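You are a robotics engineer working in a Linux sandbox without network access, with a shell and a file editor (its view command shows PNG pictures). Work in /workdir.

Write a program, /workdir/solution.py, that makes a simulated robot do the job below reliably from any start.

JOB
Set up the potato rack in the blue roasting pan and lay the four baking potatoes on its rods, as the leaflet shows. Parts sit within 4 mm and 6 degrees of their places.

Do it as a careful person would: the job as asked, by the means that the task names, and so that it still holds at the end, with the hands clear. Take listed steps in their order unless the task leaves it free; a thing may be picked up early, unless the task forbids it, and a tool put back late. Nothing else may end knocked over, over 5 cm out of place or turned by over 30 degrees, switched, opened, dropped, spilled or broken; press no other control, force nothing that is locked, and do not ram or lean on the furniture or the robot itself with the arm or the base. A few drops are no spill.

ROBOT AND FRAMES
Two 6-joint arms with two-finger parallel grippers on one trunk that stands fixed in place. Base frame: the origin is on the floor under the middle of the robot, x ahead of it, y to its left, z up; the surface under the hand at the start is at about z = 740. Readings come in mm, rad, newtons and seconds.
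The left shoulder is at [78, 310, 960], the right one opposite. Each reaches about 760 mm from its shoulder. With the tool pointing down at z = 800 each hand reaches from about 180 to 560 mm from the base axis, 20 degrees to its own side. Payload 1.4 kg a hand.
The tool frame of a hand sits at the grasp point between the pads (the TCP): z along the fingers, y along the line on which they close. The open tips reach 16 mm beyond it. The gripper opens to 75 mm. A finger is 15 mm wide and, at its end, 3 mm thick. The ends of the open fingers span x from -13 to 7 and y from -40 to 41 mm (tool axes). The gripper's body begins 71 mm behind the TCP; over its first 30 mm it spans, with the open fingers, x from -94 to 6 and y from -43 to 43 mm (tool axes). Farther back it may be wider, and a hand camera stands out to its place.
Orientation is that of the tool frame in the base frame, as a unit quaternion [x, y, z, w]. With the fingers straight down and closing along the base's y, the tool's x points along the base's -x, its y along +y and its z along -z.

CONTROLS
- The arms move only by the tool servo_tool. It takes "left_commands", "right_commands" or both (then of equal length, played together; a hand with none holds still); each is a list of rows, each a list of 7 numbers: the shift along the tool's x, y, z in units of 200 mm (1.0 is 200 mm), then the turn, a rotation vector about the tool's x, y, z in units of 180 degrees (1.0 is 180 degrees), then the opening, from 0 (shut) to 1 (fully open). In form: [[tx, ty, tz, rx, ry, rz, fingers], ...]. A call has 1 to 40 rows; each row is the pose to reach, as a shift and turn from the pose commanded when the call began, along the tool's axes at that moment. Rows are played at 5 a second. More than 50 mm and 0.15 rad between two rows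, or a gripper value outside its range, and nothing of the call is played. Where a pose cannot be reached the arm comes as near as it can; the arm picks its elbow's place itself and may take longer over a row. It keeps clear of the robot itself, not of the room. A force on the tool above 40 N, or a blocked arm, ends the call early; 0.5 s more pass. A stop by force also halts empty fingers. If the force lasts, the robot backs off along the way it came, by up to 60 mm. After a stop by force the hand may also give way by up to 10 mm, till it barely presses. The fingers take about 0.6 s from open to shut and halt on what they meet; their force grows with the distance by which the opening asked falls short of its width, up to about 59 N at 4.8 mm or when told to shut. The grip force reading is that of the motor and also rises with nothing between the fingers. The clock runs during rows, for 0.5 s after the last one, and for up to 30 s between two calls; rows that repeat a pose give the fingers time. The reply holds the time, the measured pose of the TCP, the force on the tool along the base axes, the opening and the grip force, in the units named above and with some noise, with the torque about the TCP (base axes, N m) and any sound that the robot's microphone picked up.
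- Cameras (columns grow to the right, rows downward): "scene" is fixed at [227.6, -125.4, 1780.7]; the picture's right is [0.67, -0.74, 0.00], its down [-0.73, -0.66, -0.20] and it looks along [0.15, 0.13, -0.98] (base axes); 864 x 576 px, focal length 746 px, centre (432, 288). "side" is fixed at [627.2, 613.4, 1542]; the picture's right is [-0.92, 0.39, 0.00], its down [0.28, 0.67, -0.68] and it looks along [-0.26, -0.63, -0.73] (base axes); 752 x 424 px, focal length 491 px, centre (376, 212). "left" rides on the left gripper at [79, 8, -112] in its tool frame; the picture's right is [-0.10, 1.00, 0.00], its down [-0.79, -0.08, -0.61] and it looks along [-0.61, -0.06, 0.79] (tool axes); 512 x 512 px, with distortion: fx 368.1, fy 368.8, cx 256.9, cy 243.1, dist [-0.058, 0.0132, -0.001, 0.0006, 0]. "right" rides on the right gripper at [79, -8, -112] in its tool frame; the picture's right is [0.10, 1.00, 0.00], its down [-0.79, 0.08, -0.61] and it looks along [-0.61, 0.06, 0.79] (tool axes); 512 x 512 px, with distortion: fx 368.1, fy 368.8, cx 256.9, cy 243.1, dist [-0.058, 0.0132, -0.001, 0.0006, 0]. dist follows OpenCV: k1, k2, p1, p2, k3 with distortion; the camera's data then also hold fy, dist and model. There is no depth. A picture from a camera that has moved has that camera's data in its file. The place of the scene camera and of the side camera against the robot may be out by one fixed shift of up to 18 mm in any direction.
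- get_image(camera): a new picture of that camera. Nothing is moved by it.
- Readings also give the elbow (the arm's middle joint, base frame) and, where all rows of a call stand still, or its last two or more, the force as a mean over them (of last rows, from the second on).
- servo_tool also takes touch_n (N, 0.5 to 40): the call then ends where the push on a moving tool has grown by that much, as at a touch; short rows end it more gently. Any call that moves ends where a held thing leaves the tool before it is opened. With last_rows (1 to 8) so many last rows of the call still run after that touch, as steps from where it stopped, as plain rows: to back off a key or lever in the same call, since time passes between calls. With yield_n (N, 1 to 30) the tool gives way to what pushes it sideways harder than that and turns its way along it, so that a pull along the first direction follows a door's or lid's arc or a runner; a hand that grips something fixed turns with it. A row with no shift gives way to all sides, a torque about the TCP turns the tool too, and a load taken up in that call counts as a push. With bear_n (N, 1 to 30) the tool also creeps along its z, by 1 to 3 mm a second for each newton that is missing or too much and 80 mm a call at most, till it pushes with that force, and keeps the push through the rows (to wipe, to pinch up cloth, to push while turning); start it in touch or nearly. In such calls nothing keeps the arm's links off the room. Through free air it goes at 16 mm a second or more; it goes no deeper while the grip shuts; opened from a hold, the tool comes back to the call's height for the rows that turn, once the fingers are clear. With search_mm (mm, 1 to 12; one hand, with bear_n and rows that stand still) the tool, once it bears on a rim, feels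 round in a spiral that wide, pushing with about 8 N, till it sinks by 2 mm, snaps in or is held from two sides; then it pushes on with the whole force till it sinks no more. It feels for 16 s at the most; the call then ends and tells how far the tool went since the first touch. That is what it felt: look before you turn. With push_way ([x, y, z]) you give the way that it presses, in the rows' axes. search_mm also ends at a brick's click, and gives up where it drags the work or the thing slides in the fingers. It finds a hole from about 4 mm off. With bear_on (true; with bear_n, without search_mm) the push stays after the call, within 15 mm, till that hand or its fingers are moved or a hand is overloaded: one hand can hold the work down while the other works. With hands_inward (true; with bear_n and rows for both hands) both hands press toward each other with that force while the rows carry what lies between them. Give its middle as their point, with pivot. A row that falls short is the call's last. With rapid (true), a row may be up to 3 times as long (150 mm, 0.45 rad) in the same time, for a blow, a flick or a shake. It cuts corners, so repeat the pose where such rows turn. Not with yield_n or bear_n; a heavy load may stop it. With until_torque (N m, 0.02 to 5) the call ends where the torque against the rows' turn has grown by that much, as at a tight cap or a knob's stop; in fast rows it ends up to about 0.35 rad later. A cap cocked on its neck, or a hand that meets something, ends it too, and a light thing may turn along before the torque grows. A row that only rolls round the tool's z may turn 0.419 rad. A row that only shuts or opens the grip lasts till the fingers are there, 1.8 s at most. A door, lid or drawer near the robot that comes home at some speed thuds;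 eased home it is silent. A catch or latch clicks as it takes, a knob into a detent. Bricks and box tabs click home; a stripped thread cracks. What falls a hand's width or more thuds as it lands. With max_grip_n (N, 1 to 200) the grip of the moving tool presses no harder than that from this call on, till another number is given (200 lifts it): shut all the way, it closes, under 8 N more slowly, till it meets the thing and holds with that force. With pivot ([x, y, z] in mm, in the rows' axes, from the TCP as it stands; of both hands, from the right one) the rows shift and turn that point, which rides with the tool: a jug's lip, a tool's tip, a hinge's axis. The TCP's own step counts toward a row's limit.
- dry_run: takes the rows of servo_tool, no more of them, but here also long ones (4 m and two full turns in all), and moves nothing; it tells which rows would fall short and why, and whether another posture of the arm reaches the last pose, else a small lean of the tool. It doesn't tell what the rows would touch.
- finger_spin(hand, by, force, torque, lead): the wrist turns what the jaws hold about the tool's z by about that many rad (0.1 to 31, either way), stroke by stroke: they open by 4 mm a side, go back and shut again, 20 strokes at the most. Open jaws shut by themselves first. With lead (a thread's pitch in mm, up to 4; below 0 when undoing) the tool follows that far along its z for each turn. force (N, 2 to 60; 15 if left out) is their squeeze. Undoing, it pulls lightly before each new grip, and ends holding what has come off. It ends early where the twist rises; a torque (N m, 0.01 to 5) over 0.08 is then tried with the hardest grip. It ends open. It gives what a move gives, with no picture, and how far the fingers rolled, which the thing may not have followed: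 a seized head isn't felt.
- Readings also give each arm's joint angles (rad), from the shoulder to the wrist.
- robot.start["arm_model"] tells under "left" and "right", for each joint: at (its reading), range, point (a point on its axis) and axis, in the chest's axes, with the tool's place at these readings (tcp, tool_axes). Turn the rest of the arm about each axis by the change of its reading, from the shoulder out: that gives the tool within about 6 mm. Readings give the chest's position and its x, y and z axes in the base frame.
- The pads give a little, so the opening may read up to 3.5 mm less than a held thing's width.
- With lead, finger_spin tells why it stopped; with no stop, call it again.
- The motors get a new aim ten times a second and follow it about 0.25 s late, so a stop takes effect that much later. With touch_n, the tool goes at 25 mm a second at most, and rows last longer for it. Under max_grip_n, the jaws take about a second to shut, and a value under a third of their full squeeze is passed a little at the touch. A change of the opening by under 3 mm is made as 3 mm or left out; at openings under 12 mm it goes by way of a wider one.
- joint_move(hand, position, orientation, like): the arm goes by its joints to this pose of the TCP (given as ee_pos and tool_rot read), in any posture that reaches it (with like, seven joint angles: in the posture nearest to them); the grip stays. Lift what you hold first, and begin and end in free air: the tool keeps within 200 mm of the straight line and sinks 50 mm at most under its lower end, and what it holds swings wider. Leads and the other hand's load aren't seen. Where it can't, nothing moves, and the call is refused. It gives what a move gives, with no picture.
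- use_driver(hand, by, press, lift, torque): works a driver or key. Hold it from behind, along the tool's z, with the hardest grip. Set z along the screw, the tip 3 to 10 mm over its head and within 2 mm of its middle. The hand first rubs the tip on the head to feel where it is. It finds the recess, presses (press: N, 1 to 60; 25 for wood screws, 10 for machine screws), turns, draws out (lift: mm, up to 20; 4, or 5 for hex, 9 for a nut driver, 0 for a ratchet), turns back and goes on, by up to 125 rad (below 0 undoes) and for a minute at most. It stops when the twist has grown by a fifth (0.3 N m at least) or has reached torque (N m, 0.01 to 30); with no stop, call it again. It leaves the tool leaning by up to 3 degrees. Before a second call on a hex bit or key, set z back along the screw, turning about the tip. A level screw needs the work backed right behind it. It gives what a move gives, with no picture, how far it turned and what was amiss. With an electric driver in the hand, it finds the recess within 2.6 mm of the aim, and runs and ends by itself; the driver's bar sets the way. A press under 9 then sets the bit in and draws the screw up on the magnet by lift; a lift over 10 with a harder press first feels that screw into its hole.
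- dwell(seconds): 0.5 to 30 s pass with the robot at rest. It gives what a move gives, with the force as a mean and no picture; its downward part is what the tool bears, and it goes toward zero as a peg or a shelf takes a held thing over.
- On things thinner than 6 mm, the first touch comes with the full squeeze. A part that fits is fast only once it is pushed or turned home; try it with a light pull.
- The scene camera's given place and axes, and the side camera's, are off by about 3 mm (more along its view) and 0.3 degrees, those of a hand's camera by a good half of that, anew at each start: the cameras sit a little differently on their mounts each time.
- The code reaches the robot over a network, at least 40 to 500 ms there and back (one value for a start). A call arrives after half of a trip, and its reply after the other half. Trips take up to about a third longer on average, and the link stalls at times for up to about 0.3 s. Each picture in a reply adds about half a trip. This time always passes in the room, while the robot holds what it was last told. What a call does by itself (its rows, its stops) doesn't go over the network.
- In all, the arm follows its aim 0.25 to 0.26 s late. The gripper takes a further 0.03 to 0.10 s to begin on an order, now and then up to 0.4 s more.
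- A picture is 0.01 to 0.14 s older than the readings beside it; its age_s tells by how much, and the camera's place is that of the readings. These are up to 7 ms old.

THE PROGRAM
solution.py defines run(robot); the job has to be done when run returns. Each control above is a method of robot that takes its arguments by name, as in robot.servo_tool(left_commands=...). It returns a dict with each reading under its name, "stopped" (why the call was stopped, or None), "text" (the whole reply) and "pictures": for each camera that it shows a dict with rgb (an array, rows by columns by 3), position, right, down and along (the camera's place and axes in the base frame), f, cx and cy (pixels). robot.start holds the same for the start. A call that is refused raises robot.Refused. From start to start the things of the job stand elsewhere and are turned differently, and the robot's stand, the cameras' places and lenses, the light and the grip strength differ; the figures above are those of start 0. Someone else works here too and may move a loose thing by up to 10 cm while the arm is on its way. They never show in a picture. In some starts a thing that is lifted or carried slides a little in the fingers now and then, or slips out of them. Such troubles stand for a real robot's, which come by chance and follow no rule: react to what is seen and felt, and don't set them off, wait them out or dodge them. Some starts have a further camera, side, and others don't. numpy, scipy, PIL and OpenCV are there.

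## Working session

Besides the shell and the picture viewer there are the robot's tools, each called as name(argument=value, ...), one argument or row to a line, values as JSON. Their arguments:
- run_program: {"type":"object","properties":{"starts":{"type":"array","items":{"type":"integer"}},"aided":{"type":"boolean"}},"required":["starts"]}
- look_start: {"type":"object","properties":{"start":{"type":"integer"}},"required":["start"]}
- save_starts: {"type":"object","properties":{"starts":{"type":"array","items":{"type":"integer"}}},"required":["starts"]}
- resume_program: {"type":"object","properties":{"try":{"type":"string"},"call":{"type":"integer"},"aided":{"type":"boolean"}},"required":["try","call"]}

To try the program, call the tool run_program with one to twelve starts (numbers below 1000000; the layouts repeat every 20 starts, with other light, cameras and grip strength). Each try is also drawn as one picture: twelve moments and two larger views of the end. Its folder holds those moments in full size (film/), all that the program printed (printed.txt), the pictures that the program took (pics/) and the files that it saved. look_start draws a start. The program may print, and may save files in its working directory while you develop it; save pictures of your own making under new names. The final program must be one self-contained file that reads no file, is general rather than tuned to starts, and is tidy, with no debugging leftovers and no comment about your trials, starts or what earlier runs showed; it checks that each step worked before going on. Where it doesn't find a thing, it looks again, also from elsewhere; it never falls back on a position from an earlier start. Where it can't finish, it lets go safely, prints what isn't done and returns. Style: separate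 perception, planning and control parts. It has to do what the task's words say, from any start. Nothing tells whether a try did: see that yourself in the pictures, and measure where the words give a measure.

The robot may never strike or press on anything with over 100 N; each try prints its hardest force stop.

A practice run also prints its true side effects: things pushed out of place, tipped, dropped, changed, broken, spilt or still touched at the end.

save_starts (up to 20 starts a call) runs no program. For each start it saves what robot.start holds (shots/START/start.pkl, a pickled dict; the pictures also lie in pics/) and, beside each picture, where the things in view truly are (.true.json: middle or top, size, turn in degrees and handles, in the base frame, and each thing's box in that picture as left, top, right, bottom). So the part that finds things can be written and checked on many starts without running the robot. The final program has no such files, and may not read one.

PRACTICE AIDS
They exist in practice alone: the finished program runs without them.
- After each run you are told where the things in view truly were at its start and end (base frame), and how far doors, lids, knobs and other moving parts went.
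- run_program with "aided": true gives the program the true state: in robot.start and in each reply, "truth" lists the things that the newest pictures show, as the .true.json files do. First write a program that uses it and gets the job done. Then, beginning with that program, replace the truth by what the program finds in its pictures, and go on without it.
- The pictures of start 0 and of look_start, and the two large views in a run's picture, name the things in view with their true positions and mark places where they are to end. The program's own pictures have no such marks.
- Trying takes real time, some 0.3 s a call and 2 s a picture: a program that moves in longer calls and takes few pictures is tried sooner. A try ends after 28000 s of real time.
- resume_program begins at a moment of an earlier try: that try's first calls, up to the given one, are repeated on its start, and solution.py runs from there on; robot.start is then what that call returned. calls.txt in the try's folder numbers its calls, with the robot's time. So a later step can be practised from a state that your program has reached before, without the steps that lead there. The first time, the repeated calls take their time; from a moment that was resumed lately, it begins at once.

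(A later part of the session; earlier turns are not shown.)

```bash
cd /workdir && cat src/25_things.py
```

```text
class Coloured(Convex):
    """A blue (hue 1) or brown (hue -1) thing, told from what is round it by its colour."""

    def __init__(self, vertices, hue, least):
        super().__init__(vertices)
        self.hue, self.least = hue, least

    def colour_edge(self, view, pixels, normals, reach):
        """Where the colour ends, roughly, and the profiles in which that was found."""
        offsets, colours = view.profiles(pixels, normals, reach + 5)
        tint = self.hue * blueness(gaussian_filter1d(colours, 1.0, axis=1))
        rough, _, k = peaks(-slope(tint, 1.5) * (np.abs(offsets) <= reach), offsets)
        i = np.arange(len(k))
        inner, outer = (i, np.maximum(k - 7, 0)), (i, np.minimum(k + 7, len(offsets) - 1))
        ok = (tint[inner] - tint[outer] > 0.22) & (tint[inner] > self.least) & (tint[outer] < self.least + 0.05)
        return offsets, linear(colours), np.abs(offsets - rough[:, None]) < 2.6, inner, outer, ok

    def match(self, view, pixels, normals, reach):
        offsets, light, near, inner, outer, ok = self.colour_edge(view, pixels, normals, reach)
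        own, other = light[inner], unit(light[outer])
        amount = np.einsum("ijk,ik->ij", light, own - other * (own * other).sum(1, keepdims=True))
        return peaks(-slope(amount) * near, offsets)[0], ok


class Wooden(Coloured):
    """A brown thing that is made up of boxes."""

    def __init__(self, *boxes):
        super().__init__(np.vstack([corners(*box) for box in boxes]), -1, 0.25)
        self.boxes = boxes

    def edges(self, eye, spacing):
        parts = []
        for box in self.boxes:
            points, tangents = Convex(corners(*box)).edges(eye, spacing)
            beyond, keep = points + 400 * unit(points - eye), np.ones(len(points), bool)
            for other in self.boxes:
                if other is not box:
                    keep &= ~behind_box(beyond, eye, *other)
            parts.append(np.c_[points, tangents][keep])
        return np.hsplit(np.vstack(parts), 2)


class PanRim(Coloured):
    """The pan's outline where it is the rim; lower down, the glossy wall mirrors the table."""

    def edges(self, eye, spacing):
        points, tangents = super().edges(eye, spacing)
        return points[points[:, 2] > 24], tangents[points[:, 2] > 24]

    def match(self, view, pixels, normals, reach):
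        offsets, light, near, _, _, ok = self.colour_edge(view, pixels, normals, reach)
        found, rise, k = peaks(slope(light[..., 0]) * near, offsets)
        before, after, beyond = (light[np.arange(len(k)), np.clip(k + n, 0, len(offsets) - 1), 0] for n in (-4, 3, 6))
        return found, ok & (rise > 1.0) & (beyond > 1.25 * before) & (beyond > 0.8 * after)


class PostTops(Shape):
    """The tops of the posts that form the pan's slots: lighter than what is round them."""

    covers = tuple(((x - 3.5, -135, 0), (x + 3.5, 135, 28.5)) for x in (-83, 83))

    def __init__(self):
        loops = []
        for sx, sy, inner in itertools.product((1, -1), (1, -1), (99.4, 113.4)):
            (x0, x1), (y0, y1) = sorted([sx * 66.9, sx * 84]), sorted([sy * inner, sy * (inner + 7.05)])
            loops.append([(x, y, POST_TOP) for x, y in ((x0, y0), (x0, y1), (x1, y1), (x1, y0))])
        starts, ends = np.reshape(loops, (-1, 3)), np.roll(loops, -1, 1).reshape(-1, 3)
        self.starts, self.ends = starts + unit(ends - starts), ends - unit(ends - starts)

    def edges(self, eye, spacing):
        return along_lines(self.starts, self.ends, eye, 0.7 * spacing)[:2]

    def match(self, view, pixels, normals, reach):
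        reach = min(reach, 5)
        offsets, colours = view.profiles(pixels, normals, reach + 2, along=1)
        light = colours.mean(2)
        _, fall, k = peaks(-slope(light) * closeness(offsets, reach), offsets)
        found, _, _ = peaks(-slope(linear(light)) * (np.abs(offsets - offsets[k, None]) < 1.6), offsets)
        return found, (fall > 2.0) & (blueness(colours[np.arange(len(k)), k]) > 0.2)


class Plate(Shape):
    """A notched plate. Its frame is at the middle of its foot, with x along it and z up."""

    def __init__(self):
        outline = [(-80, 0), (-80, 49), (-77.4, 52)]
        for x in NOTCHES:
            outline += [(x - 7.2, 52), (x - 4.6, 49), (x - 4.6, 40), (x + 4.6, 40), (x + 4.6, 49), (x + 7.2, 52)]
        outline += [(77.4, 52), (80, 49), (80, 0)]
        self.corners = np.array([(x, 0, z) for x, z in outline], float)
        self.sides = np.roll(self.corners, -1, 0) - self.corners
        self.outward = unit(np.cross(self.sides, [0, 1, 0]))
        self.vertices = corners((-80, -2.5, 0), (80, 2.5, 52))
        limits = np.r_[-80, np.ravel([(x - 4.6, x + 4.6) for x in NOTCHES]), 80].reshape(-1, 2)
        self.covers = (((-79.7, -2.3, 0.3), (79.7, 2.3, 39.8)),) + tuple(
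            ((a + 0.2, -2.3, 30), (b - 0.2, 2.3, 48.8)) for a, b in limits) + tuple(
            ((a + 2.8, -2.3, 30), (b - 2.8, 2.3, 51.8)) for a, b in limits)

    def edges(self, eye, spacing):
        shown = ((eye - self.corners) * self.outward).sum(1) > 0
        half, starts, ends = np.array([0, 2.5, 0]), [], []
        for side in (1, -1):
            which = shown | (side * eye[1] > 2.5)
            starts.append(self.corners[which] + side * half)
            ends.append(starts[-1] + self.sides[which])
        which = shown | np.roll(shown, 1)
        starts.append(self.corners[which] - 0.7 * half)
        ends.append(self.corners[which] + 0.7 * half)
        return along_lines(np.vstack(starts), np.vstack(ends), eye, 0.7 * spacing)[:2]


class PlateEdgeOn(Plate):
    """A plate as a hand sees it from in line with it: its near end and its top."""

    def edges(self, eye, spacing):
        points, tangents = super().edges(eye, spacing)
        keep = (points[:, 0] < -79.9) | (points[:, 2] > 48.9)
        return points[keep], tangents[keep]

    def search(self, view, T, pivot, distance, turn):
        """Slides and turns the plate in its own plane till the steps of its top lie on edges."""
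        points, tangents = self.edges(apply(inv(T), view.eye), 2e-3)
        points = np.unique(points[np.abs(tangents[:, 1]) > 0.9].round(2) * [1, 0, 1], axis=0)
        points = points[~np.any([behind_box(points, apply(inv(T), view.eye), *box) for box in self.covers], 0)]
        light = cv2.GaussianBlur(np.log(view.image.mean(2) + 20), (0, 0), sigmaX=1.5, sigmaY=0.7)
        strength = np.minimum(np.abs(np.gradient(light, axis=0)), 0.07) * view.free
        steps = np.arange(-distance, distance + 0.1, 0.4)
        moves = np.array([(x, 0, z) for x in steps for z in steps])
        best = (-np.inf, T)
        for angle in np.arange(-turn, turn + 0.1, 0.4):
            turned = shift(*pivot) @ pose(rot_y(angle)) @ shift(*-np.asarray(pivot, float))
            score = view.sample(view.project(apply(T, apply(turned, points) + moves[:, None])), strength).sum(1)
            score = score * (1 - 0.004 * norm(moves, axis=1) - 0.004 * abs(angle))
            if score.max() > best[0]:
                best = (score.max(), T @ shift(*moves[score.argmax()]) @ turned)
        return best[1]


class PlateTop(Plate):
    """What shows of a plate above the pan's rim."""

    def edges(self, eye, spacing):
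        points, tangents = super().edges(eye, spacing)
        return points[points[:, 2] > 30], tangents[points[:, 2] > 30]


class RodShaft(Shape):
    """The shaft of a rod over the blue pan; from aslant, only its upper (1) or lower (-1) edge.

    The rod's frame is at its middle, with x along it and z up.
    """

    def __init__(self, edge):
        self.edge = edge

    def edges(self, eye, spacing):
        distance = np.hypot(eye[1], eye[2])
        angles = np.arctan2(eye[2], eye[1]) + np.array([1, -1]) * np.arccos(min(1.0, 4 / distance))
        touches = np.c_[np.zeros(2), 4 * np.cos(angles), 4 * np.sin(angles)]
        reach = np.array([[102.0, 0, 0], [-102.0, 0, 0]])
        shown = self.edge * touches[:, 2] >= min(-1.3, (self.edge * touches[:, 2]).max())
        return along_lines((touches + reach)[shown], (touches - reach)[shown], eye, 1.5 * spacing)[:2]

    def match(self, view, pixels, normals, reach):
        if reach < 5:
            return super().match(view, pixels, normals, reach)
        offsets, colours = view.profiles(pixels, normals, reach + 2)
        found, rise, _ = peaks(slope(blueness(colours), 2.0) * (np.abs(offsets) <= reach), offsets)
        return found, rise > 0.04


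class Placed(Shape):
    """A shape as a part of a larger thing."""

    def __init__(self, shape, T):
        self.shape, self.pose = shape, T

    def find(self, view, T, reach):
        sought, points, pixels, normals = self.shape.find(view, T @ self.pose, reach)
        return sought, apply(self.pose, points), pixels, normals


class Masked(Shape):
    """A shape that is looked for in its own copy of a view, of which more is blanked out."""

    def __init__(self, shape, view):
        self.shape, self.view = shape, view

    def find(self, view, T, reach):
        return self.shape.find(self.view, T, reach)


class RodHead(Convex):
    def __init__(self, end):
        t = np.linspace(0, 2 * np.pi, 24, endpoint=False)
        super().__init__(np.vstack([np.c_[np.full(24, end * x), r * np.cos(t), r * np.sin(t)]
                                    for x, r in ((116, 6.9), (116.2, 7), (121, 7), (122, 6))]))
        self.covers = (((-116, -4.5, -4.5), (116, 4.5, 4.5)),)

    def edges(self, eye, spacing):
        return super().edges(eye, 0.6 * spacing)


def fit_held_rod(view, T):
    """Finds a rod in the fingers of the hand that took the picture, by its two heads.

    The near head is close to the camera. The far one is the first bright ridge along the shaft,
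    in the slit between the fingers.
    """
    head, doubt = RodHead(-1), spread(1.5, 1, 1.5, 0.01, 0.01, 0.01)
    sight = unit(([-119, 0, 0] - apply(inv(T), view.eye)) * [1, 0, 1])
    grid = itertools.product(np.arange(-8, 8.1, 2), np.arange(-2.8, 2.9, 0.35), np.arange(-12, 12.1, 0.35))
    moves = np.array(list(grid)) @ [sight, [0, 1, 0], np.cross(sight, [0, 1, 0])]
    scores = head.scores(view, T, moves) * (1 - 0.01 * norm(moves, axis=1))
    T = fit_shape([head], [view], T @ shift(*moves[scores.argmax()]), doubt, (4, 3, 2)).pose
    poses = [T @ shift(-119, 0, 0) @ pose(rot_y(angle)) @ shift(119, 0, 0) for angle in np.arange(11, -8, -0.1)]
    pixels = view.project([[apply(P, (119, y, np.sqrt(49 - y * y))) for P in poses]
                           for y in np.array([-1, -2, -3]) * SIDE[view.name]])
    ridge = -gaussian_filter1d(np.log(view.sample(pixels).mean((0, 2)) + 20), 2.5, order=2)
    if ridge.max() < 0.008:
        return Fit(T)
    first = np.argmax(ridge > 0.008)
    return fit_shape([head], [view], poses[first + ridge[first:first + 12].argmax()], doubt, (3, 2))


class Skin(Shape):
    """The speckles on one potato, learnt from pictures in which its pose is known."""

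    STEP, HALF = 0.5, 9

    def __init__(self):
        self.centres, self.normals = potato_vertices(420), potato_normals(420)
        across = unit(np.cross(self.normals, [0.1, 0.2, 1.0]))
        self.axes = np.stack([across, np.cross(self.normals, across)], 1)
        self.patches, self.clearness = {}, np.zeros(len(self.centres))

    def learn(self, view, T):
        """Keeps the patches that this view shows more clearly than any before."""
        clearness = self._clearness(view, T)
        for k in np.flatnonzero(clearness > 1.3 * self.clearness):
            self.patches[k], self.clearness[k] = self._patch(view, T, k, self.HALF), clearness[k]

    def _clearness(self, view, T):
        sight = apply(inv(T), view.eye) - self.centres
        square = (unit(sight) * self.normals).sum(1)
        rims = self.centres[:, None] + self.HALF * self.STEP * np.concatenate([self.axes, -self.axes], 1)
        shown = (square > 0.5) & view.shows(view.project(apply(T, rims))).all(1)
        return shown * square / np.maximum(norm(sight, axis=1), 120)

    def _patch(self, view, T, k, half):
        """A square of the skin, laid flat and with the shading taken out."""
        steps = self.STEP * np.arange(-half, half + 1)
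        places = self.centres[k] + np.stack(np.meshgrid(steps, steps), -1) @ self.axes[k]
        patch = view.sample(view.project(apply(T, places)), view.light)
        return np.clip(patch - cv2.GaussianBlur(patch, (0, 0), 4.0), -0.08, 0.08)

    def find(self, view, T, reach):
        sought, found = np.flatnonzero(self._clearness(view, T) * self.clearness), []
        far = int(np.ceil(reach / self.STEP * norm(T[:3, 3] - view.eye) / view.focal[0])) + 1
        offsets = self.STEP * np.arange(-far, far + 1)
        for k in sought:
            patch = self._patch(view, T, k, self.HALF + far)
            score = cv2.matchTemplate(patch, self.patches[k], cv2.TM_CCOEFF_NORMED)
            row, column = np.unravel_index(score.argmax(), score.shape)
            if score[row, column] > 0.55 and 0 < row < 2 * far and 0 < column < 2 * far:
                place = self.centres[k] + peaks(np.array([score[row], score[:, column]]), offsets)[0] @ self.axes[k]
                found += [np.r_[self.centres[k], place, normal] for normal in np.eye(2)]
        points, places, normals = np.hsplit(np.reshape(found, (-1, 8)), [3, 6])
        return 2 * len(sought), points, view.project(apply(T, places)), normals


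class Potato:
    """One potato: its pose, its skin and, once it lies on the rods, its place there.

    While a hand has it, `close_up` is its skin as that hand sees it.
    """

    def __init__(self, T):
        self.pose, self.place, self.fits = T, None, False
        self.skin, self.close_up = Skin(), None

    @property
    def known(self):
        return bool(self.skin.patches)

    @property
    def on_rack(self):
        return self.pose[2, 3] > TABLE_Z + 45

    @property
    def vertices(self):
        return apply(self.pose, POTATO.vertices)

    def recognise(self, view, others):
        """Finds it by its outline alone, whichever way round and up it lies, and learns its skin."""
        outline = [Masked(POTATO, self._apart(view, others))]
        for rolls, doubt, share in (([POTATO_ROLL], spread(10, 10, 2, 0.3, 0.3, 10), 0.8),
                                    ([POTATO_ROLL, -15, 165, 195], spread(10, 10, 3, 10, 4, 10), 0.55)):
            guesses = [level(self.pose) @ pose(rot_z(yaw) @ rot_x(roll)) for yaw in (0, 180) for roll in rolls]
            fit = max((fit_shape(outline, [view], T, doubt, (30, 20, 12, 8, 5, 3, 2)) for T in guesses),
                      key=lambda fit: fit.count)
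            if fit.good(40, share):
                self.pose = fit.pose
                self.skin.learn(view, fit.pose)
                return True
        return False

    def follow(self, view, others, T, doubt):
        """Finds it near a pose by its speckles and its outline; where the speckles don't show, by its outline."""
        skin, outline = self.close_up or self.skin, Masked(POTATO, self._apart(view, others))
        view = self._apart(view, [other for other in others
                                  if norm(other.pose[:3, 3] - view.eye) < norm(T[:3, 3] - view.eye)])
        rough = fit_shape([outline], [view], T, np.minimum(doubt, spread(20, 20, 20, 1, 2, 20)), (30, 20, 12, 8, 5))
        starts = [rough.pose @ pose(rot_x(roll)) for roll in (0, 10, -10, 20, -20, 30, -30)]
        starts.insert(rough.good(40, 0.6), T)
        fits = []
        for start in starts:
            start = fit_shape([skin], [view], start, spread(1.5, 1.5, 1.5, 6, 3, 3), (12, 6)).pose
            fit = fit_shape([skin, outline], [view], T, doubt, (5, 3, 2), start)
            if fit.good(40, 0.3) and fit_shape([skin], [view], fit.pose, doubt / 100, (2,)).good(12, 0.3):
                self.pose = fit.pose
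                return True
            fits.append(fit)
        best = max(fits, key=lambda fit: fit.count)
        if not fit_shape([outline], [view], best.pose, doubt / 100, (3,)).good(30, 0.45):
            return False
        self.pose = best.pose
        return True

    @staticmethod
    def _apart(view, others):
        for other in others:
            view = view.without(other.vertices, 10)
        return view


def corners(low, high):
    return np.array(list(itertools.product(*zip(low, high))), float)


def pan_vertices():
    loops = []
    for t in np.linspace(0, np.pi / 2, 4):
        c, s = 1 - np.cos(t), 1 - np.sin(t)
        for inset, z in ((2.5 * c, 28 - 2.5 * s), (1.2 + 6.4 * c, 6.4 * s)):
            for k, (sx, sy) in enumerate([(1, 1), (-1, 1), (-1, -1), (1, -1)]):
                a = (k + np.linspace(0, 1, 7)) * np.pi / 2
                loops.append(np.c_[sx * 72.6 + (12.4 - inset) * np.cos(a),
                                   sy * 122.6 + (12.4 - inset) * np.sin(a), np.full(7, z)])
    return np.vstack(loops)


def potato_vertices(count=1500):
    """A potato, with x along it and y across its width: an ellipsoid scaled by a polynomial."""
    k = np.arange(count) + 0.5
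    x, turn = 1 - 2 * k / count, k * np.pi * (3 - 5 ** 0.5)
    u = np.c_[x, np.sqrt(1 - x * x) * np.cos(turn), np.sqrt(1 - x * x) * np.sin(turn)]
    powers = [(i, j, n - i - j) for n in (7, 8) for i in range(n + 1) for j in range(n + 1 - i)]
    scale = sum(c * np.prod(u ** p, axis=1) for c, p in zip(POTATO_TERMS, powers))
    return u * scale[:, None] * [44, 27, 21]


def potato_normals(count):
    points, surface = potato_vertices(count), potato_vertices(3000)
    near = [surface[norm(surface - point, axis=1) < 7] for point in points]
    normals = np.array([np.linalg.svd(patch - patch.mean(0))[2][2] for patch in near])
    return normals * np.sign((normals * points).sum(1, keepdims=True))


PAN_FLOOR, POST_TOP, ROD_SEAT, POTATO_SEAT = 3.5, 24.3, 47.5, 69.4
POTATO_HEIGHT, POTATO_ROLL = 20.3, 13.0
POTATO_AXES = pose(rot_z(0.6) @ rot_y(-1.3) @ rot_x(-0.5))
NOTCHES = (-55, -21, 21, 55)
HOLDER_SLOTS = (-24, 24)
REST_PLACES = (-49.5, -16.5, 16.5, 49.5)
POTATO_TERMS = (
    0.026, 0.001, -0.157, 0.066, -0.064, -0.092, 0.033, 0.001, 0.004, 0.203, -0.228, -0.244, -0.292, -0.110,
    -0.042, -0.128, 0.456, 0.369, -0.316, -0.001, -0.032, 0.079, 0.001, 0.548, 0.063, -0.019, -0.150, 0.460,
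    -0.069, 0.050, -0.177, 0.046, -0.040, 0.076, 0.125, 0.024, 0.959, 0.060, 4.534, 0.060, 6.312, 0.108, 3.971,
    0.037, 0.997, -0.047, -0.169, 0.413, 0.430, 0.511, 0.377, 0.159, 0.016, 4.698, 0.105, 12.982, 0.478, 13.149,
    0.020, 4.208, 0.127, 0.422, -0.033, -0.282, -0.176, 0.050, 7.969, 0.028, 15.637, 0.188, 7.494, 0.289, 0.090,
    0.556, 0.132, 4.524, -0.195, 4.853, -0.151, -0.064, 0.907)

PAN_OUTLINE = Coloured(pan_vertices(), 1, 0.25)
PAN = (PanRim(pan_vertices(), 1, 0.25), PostTops())
HOLDER = (Wooden(((-38, -88, 0), (38, 88, 18))).covered(((x - 5, -83, 18), (x + 5, 83, 61)) for x in HOLDER_SLOTS),)
REST = (Wooden(((-74.8, -65.5, 0), (74.8, 65.5, 7)), *(((x - 5.3, -63.6, 7), (x + 5.3, 63.6, 22)) for x in (-65, 65)))
        .covered(((-125, y - 6.5, 17), (125, y + 6.5, 27)) for y in REST_PLACES),)
PLATE_EDGE_ON = PlateEdgeOn()
POTATO = Coloured(potato_vertices(), -1, 0.25)


class TopView:
    """A picture laid flat on a level, for finding things by their colour and outline."""

    CELL = 2.5

    def __init__(self, view, low, high, z):
        self.view, self.z = view, z
        xs, ys = (np.arange(a, b, self.CELL) for a, b in zip(low, high))
        self.places = np.stack(np.meshgrid(xs, ys, [z], indexing="ij"), -1)[:, :, 0]
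        pixels = view.project(self.places)
        self.known = view.shows(pixels) & ((self.places - view.eye) @ view.pose[:3, 2] > 20)
        self.tint = blueness(view.sample(pixels, cv2.GaussianBlur(view.image, (0, 0), 0.8)))

    def footprint(self, vertices, T, size):
        """The cells that a convex thing hides, in a square of that size round its place."""
        points = apply(T, vertices)
        eye = self.view.eye if self.view.name in HANDS else T[:3, 3] + [0, 0, 1e4]
        flat = eye + (points - eye) * ((self.z - eye[2]) / np.minimum(points[:, 2] - eye[2], -1))[:, None]
        cells = ((flat - T[:3, 3])[:, 1::-1] / self.CELL + size // 2) * 16
        mask = np.zeros((size, size), np.uint8)
        return cv2.fillConvexPoly(mask, cv2.convexHull(cells.astype(np.int32)), 1, shift=4)

    def scores(self, shape, z, yaws):
        """For each cell the best agreement (up to 1) of the shape's outline there, and its yaw."""
        colour = np.clip((shape.hue * self.tint - 0.2) / 0.08, -1, 1).astype(np.float32)
        if shape.covers:
            colour = cv2.morphologyEx(colour, cv2.MORPH_CLOSE, cv2.getStructuringElement(cv2.MORPH_ELLIPSE, (7, 7)))
        colour *= self.known
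        size = 2 * int(np.abs(shape.vertices[:, :2]).max() * 1.3 / self.CELL + 16) + 1
        middle, brush = self.places.mean((0, 1)), cv2.getStructuringElement(cv2.MORPH_ELLIPSE, (9, 9))
        best, best_yaw = np.full(colour.shape, -1.0), np.zeros(colour.shape)
        for yaw in yaws:
            T = flat_pose(middle[0], middle[1], z, yaw)
            body = self.footprint(shape.vertices, T, size)
            inner, outer = body - cv2.erode(body, brush), cv2.dilate(body, brush) - body
            kernel = (inner / max(inner.sum(), 1) - outer / max(outer.sum(), 1)).astype(np.float32) / 2
            score = cv2.filter2D(colour, -1, kernel, borderType=cv2.BORDER_CONSTANT)
            best_yaw[score > best] = yaw
            best = np.maximum(best, score)
        return best, best_yaw

    def search(self, shape, z, yaws, count=1, apart=50.0, allowed=None):
        """The best places of a shape, as (score, pose), no nearer to each other than `apart`."""
        score, yaw = self.scores(shape, z, yaws)
        if allowed is not None:
            score[~allowed(self.places)] = -1
        found = []
        for _ in range(count):
            cell = np.unravel_index(score.argmax(), score.shape)
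            found.append((score[cell], flat_pose(*self.places[cell][:2], z, yaw[cell])))
            score[norm(self.places - self.places[cell], axis=2) < apart] = -1
        return found
```

```bash
cd /workdir && cat src/30_calib.py src/35_scene.py src/40_plan.py; cat dbg.py e1.py
```

```text
def adjoint(T):
    """Carries a small motion of a frame over to the frame T that rides on it."""
    R, (x, y, z) = T[:3, :3].T, T[:3, 3]
    return np.block([[R, -R @ np.array([[0, -z, y], [z, 0, -x], [-y, x, 0]])], [np.zeros((3, 3)), R]])


class Calibration:
    """Where the hands and cameras truly are, worked out from sightings of things on the table.

    Each arm has an offset and some play in every joint, and its camera sits a little off on its
    mount. The unknowns are these, the table's height, and x, y and yaw of each mark (a thing
    that stood still while it was sighted).
    """

    SCATTER = 0.09 * DEG
    ARM_PRIOR = np.r_[np.zeros(12), np.array([0.15, 0.05, 0.04, 0.04, 0.06, 0.07]) * DEG]
    ARM_SIGMA = np.r_[np.full(6, 2.0 * DEG), spread(1.5, 1.5, 1.5, 0.2, 0.2, 0.2), np.full(6, 0.04 * DEG)]
    TABLE = 36

    def __init__(self, chains):
        self.chains = chains
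        self.prior = np.r_[self.ARM_PRIOR, self.ARM_PRIOR, 0.0]
        self.sigma = np.r_[self.ARM_SIGMA, self.ARM_SIGMA, 2.0]
        self.values = self.prior.copy()
        self.covariance = np.diag(self.sigma ** 2)
        self.sightings = []

    @property
    def table(self):
        return TABLE_Z + self.values[self.TABLE]

    def offsets(self, hand):
        return self.values[18 * HANDS.index(hand):][:6]

    def mount_error(self, hand):
        return from_twist(self.values[18 * HANDS.index(hand) + 6:][:6])

    def play(self, hand):
        return self.values[18 * HANDS.index(hand) + 12:][:6]

    def angles(self, hand, readings, slack):
        """The true joint angles; slack tells to which side (-1 to 1) each joint's play is taken up."""
        return readings + self.offsets(hand) - self.play(hand) * slack

    def tool(self, view):
        return self.chains[view.name].forward(self.angles(view.name, view.joints, view.slack))

    def camera(self, view):
        return self.tool(view) @ view.mount @ self.mount_error(view.name)

    def new_mark(self, T, doubt):
        """Adds a mark believed at T, give or take so many mm, and returns its handle."""
        start = [T[0, 3], T[1, 3], heading(T) * DEG]
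        sigma = [doubt, doubt, doubt / 200]
        self.prior, self.values = np.r_[self.prior, start], np.r_[self.values, start]
        self.sigma = np.r_[self.sigma, sigma]
        self.covariance = block_diag(self.covariance, np.diag(np.square(sigma)))
        return len(self.values) - 3

    def mark(self, k):
        return flat_pose(*self.values[k:k + 2], self.table, self.values[k + 2] / DEG)

    def _model(self, view, k):
        """How the mark's place in the camera changes with the unknowns, and the noise in it."""
        at, arm = self.mark(k), 18 * HANDS.index(view.name)
        joints = self.chains[view.name].jacobian(view.joints + self.offsets(view.name), at)
        J = np.zeros((6, len(self.values)))
        J[:, arm:arm + 6], J[:, arm + 12:arm + 18] = -joints, joints * view.slack
        J[:, arm + 6:arm + 12] = -adjoint(inv(self.camera(view)) @ at)
        J[:3, k:k + 2], J[5, k + 2], J[2, self.TABLE] = at[:2, :3].T, 1, 1
        loose = spread(0.4, 0.4, 0.4, 0.08, 0.08, 0.08) * np.interp(view.joints[2], [28 * DEG, 58 * DEG], [6, 1])
        return J, joints @ joints.T * self.SCATTER ** 2 + np.diag(loose ** 2)

    def doubt(self, view, k):
        """The covariance of where a mark will be found by a view."""
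        J, noise = self._model(view, k)
        return J @ self.covariance @ J.T + noise

    def add(self, view, k, fit):
        self.sightings.append((view.bare(), k, inv(view.pose) @ fit.measured, inv(fit.information + 1e-9 * np.eye(6))))
        self.solve()

    def solve(self):
        """Updates the unknowns, and returns how badly each sighting agrees with them."""
        for _ in range(3):
            information = np.diag(self.sigma ** -2.0)
            pull, misses = (self.prior - self.values) / self.sigma ** 2, []
            for view, k, seen, covariance in self.sightings:
                J, noise = self._model(view, k)
                miss = to_twist(inv(self.mark(k)) @ self.camera(view) @ seen)
                weight = inv(covariance + noise)
                misses.append(np.sqrt(abs(miss @ weight @ miss)))
                weight = weight * min(1.0, 3.5 / misses[-1])
                information, pull = information + J.T @ weight @ J, pull + J.T @ weight @ miss
            self.covariance = inv(information)
            self.values = self.values + self.covariance @ pull
        return np.array(misses)


class Landmark:
    """A thing that stands flat on the table, followed from picture to picture."""

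    def __init__(self, outline, shapes, calibration, T):
        self.outline, self.shapes, self.calibration = outline, shapes, calibration
        self.mark = calibration.new_mark(T, 12.0)

    @property
    def pose(self):
        return self.calibration.mark(self.mark)

    @property
    def vague(self):
        """Whether it is known only from afar."""
        return np.trace(self.calibration.covariance[self.mark:self.mark + 2, self.mark:self.mark + 2]) > 100

    def touched(self, doubt=1.5):
        """Allows for the thing having been nudged."""
        self.mark = self.calibration.new_mark(self.pose, doubt)

    def moved_to(self, T):
        self.mark = self.calibration.new_mark(T, 8.0)

    def sight(self, view, covers=()):
        """Fits the thing in a view near where it was, and lets the calibration learn from that.

        Returns its pose as this view has it, or None if it isn't there.
        """
        view.pose = self.calibration.camera(view)
        doubt = self.calibration.doubt(view, self.mark)
        shapes = [shape.covered(covers) for shape in self.shapes]
        starts, least = [self.pose @ shift(x, 0, z) for x, z in ((0, 0), (4, -4), (-4, 4), (4, 4), (-4, -4))], (35, 0.55)
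        if np.sqrt(doubt[0, 0] + doubt[1, 1]) > 8:
            offsets = np.random.default_rng(0).multivariate_normal(np.zeros(6), doubt / 3, 6)
            starts = [self.pose, self._search(view, 60, 9)] + [self.pose @ from_twist(offset) for offset in offsets]
            starts = [fit_shape([self.outline.covered(covers)], [view], self.pose, doubt, (30, 24, 16, 10, 6), T).pose
                      for T in starts]
            least = (55, 0.7)
        fit = max((fit_shape(shapes, [view], self.pose, 2 * doubt, (10, 6, 4, 3, 2), T) for T in starts),
                  key=lambda fit: fit.count)
        miss = to_twist(inv(self.pose) @ fit.pose)
        if not fit.good(*least) or miss @ np.linalg.solve(doubt, miss) > 40:
            return None
        self.calibration.add(view, self.mark, fit)
        return self.calibration.camera(view) @ inv(view.pose) @ fit.pose

    def find_again(self, view, covers=()):
        """Looks for the thing in a wider area, in case it has been moved."""
        view.pose = self.calibration.camera(view)
        start, doubt = self._search(view, 130, 45), spread(10, 10, 2, 0.4, 0.4, 5)
        T = fit_shape([self.outline.covered(covers)], [view], start, doubt, (24, 16, 10, 6)).pose
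        fit = fit_shape([shape.covered(covers) for shape in self.shapes], [view], start, doubt, (10, 6, 4, 3, 2), T)
        if not fit.good(60, 0.7):
            return None
        self.mark = self.calibration.new_mark(fit.pose, 4.0)
        return self.sight(view, covers)

    def _search(self, view, distance, turn):
        T = self.pose
        top = TopView(view, T[:2, 3] - distance - 160, T[:2, 3] + distance + 160, T[2, 3] + 16)
        return top.search(self.outline, T[2, 3], heading(T) + np.arange(-turn, turn + 1, 3),
                          allowed=lambda places: norm(places[..., :2] - T[:2, 3], axis=-1) < distance)[0][1]


def level(T):
    return flat_pose(*T[:3, 3], heading(T))


def survey(view, known=None):
    """The rough places of the things in a picture from above, added to those known; None for what isn't seen."""
    found = dict(known or {"pan": None, "rest": None, "holder": None, "potatoes": []})
    top = TopView(view, (200, -640), (800, 580), TABLE_Z + 18)
    kinds = {"pan": PAN, "rest": REST, "holder": HOLDER}

    def on(name, places, margin):
        if found[name] is None:
            return np.zeros(places.shape[:2], bool)
        return (np.abs(apply(inv(found[name]), places)[..., :2]) < kinds[name][0].vertices.max(0)[:2] + margin).all(-1)

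    def free(places):
        return ~np.any([on(name, places, 15) for name in kinds], 0)

    for name, shapes in kinds.items():
        if found[name] is None:
            score, T = top.search(shapes[0], TABLE_Z, range(-90, 90, 3), allowed=free)[0]
            if score > (0.4 if name == "pan" else 0.56):
                T = fit_shape(shapes, [view], T, spread(4, 4, 0.1, 0.01, 0.01, 2), (5, 4, 3)).pose
                found[name] = facing(level(T), (1, 0, 0))
    high = TopView(view, (200, -640), (800, 580), TABLE_Z + POTATO_SEAT)
    spots = (top.search(POTATO, TABLE_Z + POTATO_HEIGHT, range(-90, 90, 10), 4, allowed=free)
             + high.search(POTATO, high.z, range(-90, 90, 10), 4, allowed=lambda places: on("pan", places, 5)))
    for score, T in sorted(spots, key=lambda spot: -spot[0]):
        if score > 0.65 and all(norm(T[:2, 3] - other[:2, 3]) > 45 for other in found["potatoes"]):
            found["potatoes"] = (found["potatoes"] + [T])[:4]
    return found
# ======================================================================================
# PLANNING
# ======================================================================================

def grasp(pitch, roll, point):
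    """The tool's pose in a thing's frame: closing across it, with the camera on its -x side."""
    return pose(rot_x(roll) @ rot_y(-pitch) @ DOWN, point)


def lifted(T, height):
    return shift(0, 0, height) @ T


def aim_camera(mount, target, yaw, pitch, distance, row_angle):
    """The tool's pose that puts a target so far from the camera, and so many degrees up the picture."""
    R = rot_z(yaw) @ rot_y(-pitch) @ DOWN
    sight = apply(mount, distance * np.array([0, -np.sin(row_angle * DEG), np.cos(row_angle * DEG)]))
    return pose(R, np.asarray(target, float) - R @ sight)


def hand_balls(opening):
    """The hand as balls in the tool's frame: x, y, z and radius."""
    balls = [(85, 0, -122, 24), (45, 0, -130, 22), (-44, 0, -135, 42), (-44, 0, -185, 42)]
    for side in (1, -1):
        y = opening / 2
        balls += [(2, side * (y + 1.5), 13, 4), (-2, side * (y + 3), 0, 7), (-6, side * (y + 6), -18, 11),
                  (-12, side * (y + 10), -42, 17), (-36, side * (y + 10), -55, 15),
                  (-12, side * max(28, y + 12), -82, 20), (-74, side * max(28, y + 12), -88, 20)]
    return np.array(balls, float)


def box_balls(low, high, radius):
    """A long thing as a row of balls along its x."""
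    xs = np.linspace(low[0] + radius, high[0] - radius, int((high[0] - low[0]) / 14) + 1)
    zs = np.unique([low[2] + radius, high[2] - radius])
    return np.array([(x, 0, z, radius) for x in xs for z in zs], float)


def moved_balls(T, balls):
    return np.c_[apply(T, balls[:, :3]), balls[:, 3]]


class Room:
    """What the arms have to keep clear of: the table and a set of named boxes."""

    def __init__(self):
        self.boxes, self.table = {}, TABLE_Z

    def put(self, name, T, low, high, rounding=0.0):
        self.boxes[name] = (inv(T), (np.asarray(low) + high) / 2, (np.asarray(high) - low) / 2 - rounding, rounding)

    def drop(self, name):
        self.boxes.pop(name, None)

    def clearance(self, balls, ignore=()):
        least = (balls[:, 2] - balls[:, 3]).min() - self.table
        for name, (to_box, middle, half, rounding) in self.boxes.items():
            if name not in ignore and name[0] not in ignore:
                beyond = np.abs(apply(to_box, balls[:, :3]) - middle) - half
                gaps = norm(np.maximum(beyond, 0), axis=1) + np.minimum(beyond.max(1), 0) - balls[:, 3]
                least = min(least, gaps.min() - rounding)
        return least


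class Planner:
    """Postures and paths for one arm, in its true joint angles."""

    SEED = np.array([0.0, 0.8, 1.2, 0.6, 1.57, 0.0])

    def __init__(self, hand, calibration, room):
        self.hand, self.calibration, self.room = hand, calibration, room
        self.chain = calibration.chains[hand]
        self.load = np.zeros((0, 4))
        self.opening = 75.0
        self.other_arm = np.zeros((0, 4))

    def angles(self, T, margin=0.07, seed=None):
        """The angles for a pose, or None unless it is well within reach."""
        if seed is None:
            seed = self.SEED + [np.arctan2(T[1, 3] - 310 * SIDE[self.hand], T[0, 3] - 78), 0, 0, 0, 0, 0]
        q = self.chain.inverse(T, seed)
        if q is None:
            return None
        readings = q - self.calibration.offsets(self.hand)
        room = min((readings - self.chain.range[:, 0]).min(), (self.chain.range[:, 1] - readings).min())
        return q if room > margin and readings[2] > 0.38 + margin else None

    def balls(self, q):
        """The arm, the hand and what it holds, as balls in the base frame."""
        T, joints, _ = self.chain.frames(q)
        forearm = [np.r_[joints[2] + (joints[3] - joints[2]) * t, 42] for t in (0, 0.33, 0.67, 1)]
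        return np.vstack([moved_balls(T, np.vstack([hand_balls(self.opening), self.load])), forearm])

    def clearance(self, q, ignore=()):
        balls = self.balls(q)
        least = self.room.clearance(balls, ignore)
        trunk = np.hypot(np.maximum(balls[:, 0] - 130, 0), np.maximum(np.abs(balls[:, 1]) - 150, 0))
        least = min(least, (trunk - balls[:, 3]).min())
        if len(self.other_arm):
            gaps = norm(balls[:, None, :3] - self.other_arm[:, :3], axis=2) - balls[:, 3:] - self.other_arm[:, 3]
            least = min(least, gaps.min() - 20)
        return least

    def cheapest(self, choices, gap):
        """Of some (cost, pose) in rising order, the best pose that has that much room and little strain."""
        best = (np.inf, None)
        for cost, T in choices:
            if cost >= best[0]:
                break
            q = self.angles(T)
            if q is not None and cost + 4 * self.strain(T) < best[0] and self.clearance(q) >= gap:
                best = (cost + 4 * self.strain(T), T)
        return best[1]

    def strain(self, T):
        """0 for a pose that the arm takes with its elbow well bent, 1 at full stretch, infinite beyond that."""
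        q = self.angles(T, 0.04)
        return np.inf if q is None else max(0.0, (58 - q[2] / DEG) / 32)

    def leaning(self, seat, held, price=0.025):
        """A seat, rolled toward the robot as far as that saves more strain than `price` for each degree."""
        seats = {lean: seat @ pose(rot_x(SIDE[self.hand] * lean)) for lean in range(0, 40, 2)}
        return seats[min(seats, key=lambda lean: self.strain(seats[lean] @ inv(held)) + price * lean)]

    def raised(self, q, frame, height):
        """The angles at which the shoulder alone has raised a frame on the tool."""
        rate = frame[2, :3] @ self.chain.jacobian(q, frame)[:3, 1]
        return q + [0, height / rate, 0, 0, 0, 0]

    def between(self, a, b, step):
        """Angles on the way from a to b, about `step` mm apart at the tool."""
        A, B = self.chain.forward(a), self.chain.forward(b)
        length = max(norm(B[:3, 3] - A[:3, 3]), 300 * norm(rotvec(inv(A) @ B)), 300 * np.abs(b - a).max())
        count = max(1, int(np.ceil(length / step)))
        return [a + (b - a) * k / count for k in range(1, count + 1)]

    def straight(self, q, T, step):
        """Angles that take the tool along a straight line; None if that leaves the arm's reach."""
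        A, path = self.chain.forward(q), []
        way = to_twist(inv(A) @ T)
        count = max(1, int(np.ceil(max(norm(way[:3]), 300 * norm(way[3:])) / step)))
        for k in range(1, count + 1):
            q = self.angles(A @ from_twist(way * k / count), 0.01, q)
            if q is None:
                return None
            path.append(q)
        return path

    def route(self, q, T, gap=15.0):
        """Waypoints to a pose that keep clear of everything; None if there are none."""
        goal = self.angles(T, 0.02)
        if goal is None:
            return None
        A, ends = self.chain.forward(q), (self.clearance(q), self.clearance(goal))
        detours = [(0, 0), (25, 0), (50, 0), (40, 50), (85, 0), (80, 60), (130, 40), (110, 130)]
        leave = [self._detour(A, q, *d) for d in detours]
        enter = [self._detour(T, goal, *d) for d in detours]
        for i, j in sorted(itertools.product(range(len(detours)), repeat=2), key=lambda p: (max(p), sum(p))):
            if leave[i] is None or enter[j] is None:
                continue
            waypoints = [q] + [leave[i]] * (i > 0) + [enter[j]] * (j > 0) + [goal]
            path = [p for a, b in zip(waypoints, waypoints[1:]) for p in self.between(a, b, 15)]
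            if all(self.clearance(p) >= min(gap, ends[0] - 2 + 2 * k, ends[1] - 2 + 2 * (len(path) - 1 - k))
                   for k, p in enumerate(path)):
                return waypoints[1:]
        return None

    def _detour(self, T, q, up, back):
        inward = unit([78 - T[0, 3], 310 * SIDE[self.hand] - T[1, 3], 0])
        angles = self.angles(shift(*(back * inward + [0, 0, up])) @ T, 0.03, q)
        return self.raised(q, T, up) if angles is None and not back else angles


def potato_grip(pitch, roll):
    return grasp(pitch, roll, (0, 0, 0)) @ shift(0, 0, -9)


POTATO_APPROACH = shift(-15, 0, -55)
Move = collections.namedtuple("Move", "cost hand potato place pitch grip roll")


def plan_potato(planner, potato, place, seat, most_roll, most_strain, failures):
    """The best way for one arm to take a potato and lay it on a seat; None if there is none.

    The potato may be left rolled by `most_roll`. Ways that have failed cost more.
    """
    def roomy(T, gap):
        return (planner.room.clearance(moved_balls(T, hand_balls(53)), [("potato", potato)]) > 2.3
                and planner.room.clearance(moved_balls(T, hand_balls(68)), [("potato", potato)]) > gap)

    body = moved_balls(seat, box_balls((-44, 0, -24), (44, 0, 24), 24))
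    if planner.room.clearance(body, [("potato", potato), "rod", "plate", "pan"]) < 0:
        return None
    ways = []
    for pitch, lean in itertools.product((18, 25, 32, 38, 44, 50), range(-15, 22, 3)):
        roll = SIDE[planner.hand] * lean
        strain = planner.strain(seat @ potato_grip(pitch, roll))
        if strain < most_strain and roomy(seat @ potato_grip(pitch, roll), 1):
            cost = 2 * strain + (lean / 22) ** 2 + ((pitch - 27) / 22) ** 2 + failures[planner.hand, place, pitch]
            ways += [(cost + bool(left) * (1 + abs(left) / 20), pitch, roll, left)
                     for left in range(-most_roll, most_roll + 1, 3)]
    shoulder = np.array([78, 310 * SIDE[planner.hand], 0])
    lying = upright(potato.pose, (potato.pose[:3, 3] - shoulder) * [1, 1, 0])
    for cost, pitch, roll, left in sorted(ways):
        T = lying @ potato_grip(pitch, roll - left)
        if (abs(roll - left) < 23 and roomy(T, 3) and planner.strain(T) < most_strain + 0.15
                and planner.strain(T @ POTATO_APPROACH) < 1):
            return Move(cost, planner.hand, potato, place, pitch, inv(potato.pose) @ T, left)
    return None


# ---------------- dev only
import pickle,time
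np.set_printoptions(precision=2,suppress=True,linewidth=200)
def tw(T):
    t=to_twist(T);return np.r_[t[:3],t[3:]/DEG]
VIEWS=[];MOVES=[];FOLLOWS=[];FITS=[];TRUTH={};TRUTHS=[]
_look=Arm.look
def look_(s):
    v=_look(s);v.index=len(VIEWS);v.truth=TRUTH.get('t');v.opening=s.opening;VIEWS.append(v)
    if len(VIEWS)>5: w=VIEWS[-6];w.image=w.light=w.free=None;w.rgb=cv2.imencode('.png',w.rgb)[1]
    return v
Arm.look=look_
_fit=fit_shape
def fit_shape(shapes,views,guess,doubt,reaches=(6,4,3,2),start=None):
    f=_fit(shapes,views,guess,doubt,reaches,start)
    if reaches[-1]<4:
        for v in views:
            U=[];M=[]
            for sh in shapes:
                n,p,m,_=sh.find(v,f.pose,3)
                if n: U.append(v.project(apply(f.pose,p)) if isinstance(sh,(Skin,Placed,Masked)) else sh.outline(v,f.pose)[1]);M.append(m)
            if U: FITS.append((getattr(v,'index',-1),np.vstack(U),np.vstack(M)))
        LOG.append(fmt('   fit',[getattr(v,'index',-1) for v in views],type(shapes[0]).__name__,f.count,round(f.share,2),tw(inv(guess)@f.pose)))
    return f
class Spy:
    def __init__(s,r): s.r=r;s.start=r.start;s.Refused=r.Refused;s.n=0
    def __getattr__(s,k):
        def f(**kw):
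            r=getattr(s.r,k)(**kw);s.n+=1
            if k=='servo_tool': MOVES.append((s.n,kw,{a:b for a,b in r.items() if a not in ('pictures','truth')}))
            if r.get('truth'):
                TRUTH['t']=r['truth'];TRUTHS.append((s.n,r['truth']))
            if r.get('stopped') or 'sound' in r['text'].lower(): say('  !!',s.n,r.get('stopped'),[l for l in r['text'].split('\n') if 'sound' in l.lower() or 'hear' in l.lower()])
            return r
        return f
LOG=[]
def fmt(*a): return ' '.join(str(x) for x in a)
def note(*a): LOG.append(fmt(*a))
def say(*a): note(*a);print(*a)
def rel_true(name,arm):
    p=true('pan');t=true(name)
    if not p or not t: return None
    P=flat_pose(*p[0][0][:2],740,p[0][1]+90);c,y,tilt=min(t,key=lambda x:norm(np.array(x[0])-arm.tool[:3,3]))
    return 'TRUE',apply(inv(P),c).round(1).tolist(),round((y-p[0][1]-90+45)%90-45),tilt
def rel_place(place):
    p=true('pan');t=true('potato')
    if not p or not t: return None
    P=flat_pose(*p[0][0][:2],740,p[0][1]+90);c,y,tilt=min(t,key=lambda x:norm(apply(inv(P),x[0])[:2]-place))
    return 'TRUE',(apply(inv(P),c)-[*place,68]).round(1).tolist(),round((y-p[0][1]+90)%180-90),tilt
def dump(job=None):
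    open('log.txt','w').write('\n'.join(LOG))
    out=[]
    for v in VIEWS:
        w=copy.copy(v);w.image=None;w.light=None;w.free=None;out.append(w.__dict__)
    pickle.dump((out,FITS),open('views.pkl','wb'));pickle.dump(TRUTHS,open('truths.pkl','wb'));pickle.dump((MOVES,FOLLOWS),open('moves.pkl','wb'))
def true(name):
    t=TRUTH.get('t',[]);t=t['things'] if isinstance(t,dict) else t
    return [(x['centre'],x['yaw'],x['tilt']) for x in t if name in x['name']]

_follow=Arm.follow
def follow_(s,path,*a,**k):
    r0=s.readings.copy();a0=s.angles.copy();aim0=s.aim.copy();d0=s.droop.copy()
    try: _follow(s,path,*a,**k)
    finally: FOLLOWS.append(dict(hand=s.hand,n=len(path),r0=r0,a0=a0,aim0=aim0,goal=np.array(path[-1]),a1=s.angles.copy(),r1=s.readings.copy(),aim=s.aim.copy(),droop=d0))
Arm.follow=follow_

def final_report(job):
    job.overview()
    p=true('pan')
    if not p: return
    P=flat_pose(*p[0][0][:2],740,p[0][1]+90);out=[]
    say('FINAL',' '.join('%s,%s,%s/%d/%d'%(*np.round(r[1]).astype(int),r[2],r[3]) for r in map(rel_place,LayPotatoes.PLACES) if r))
import traceback
_run=run
def run(robot):
    try: final_report(_run(Spy(robot)))
    except Exception: say(traceback.format_exc())
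    finally: dump()
```

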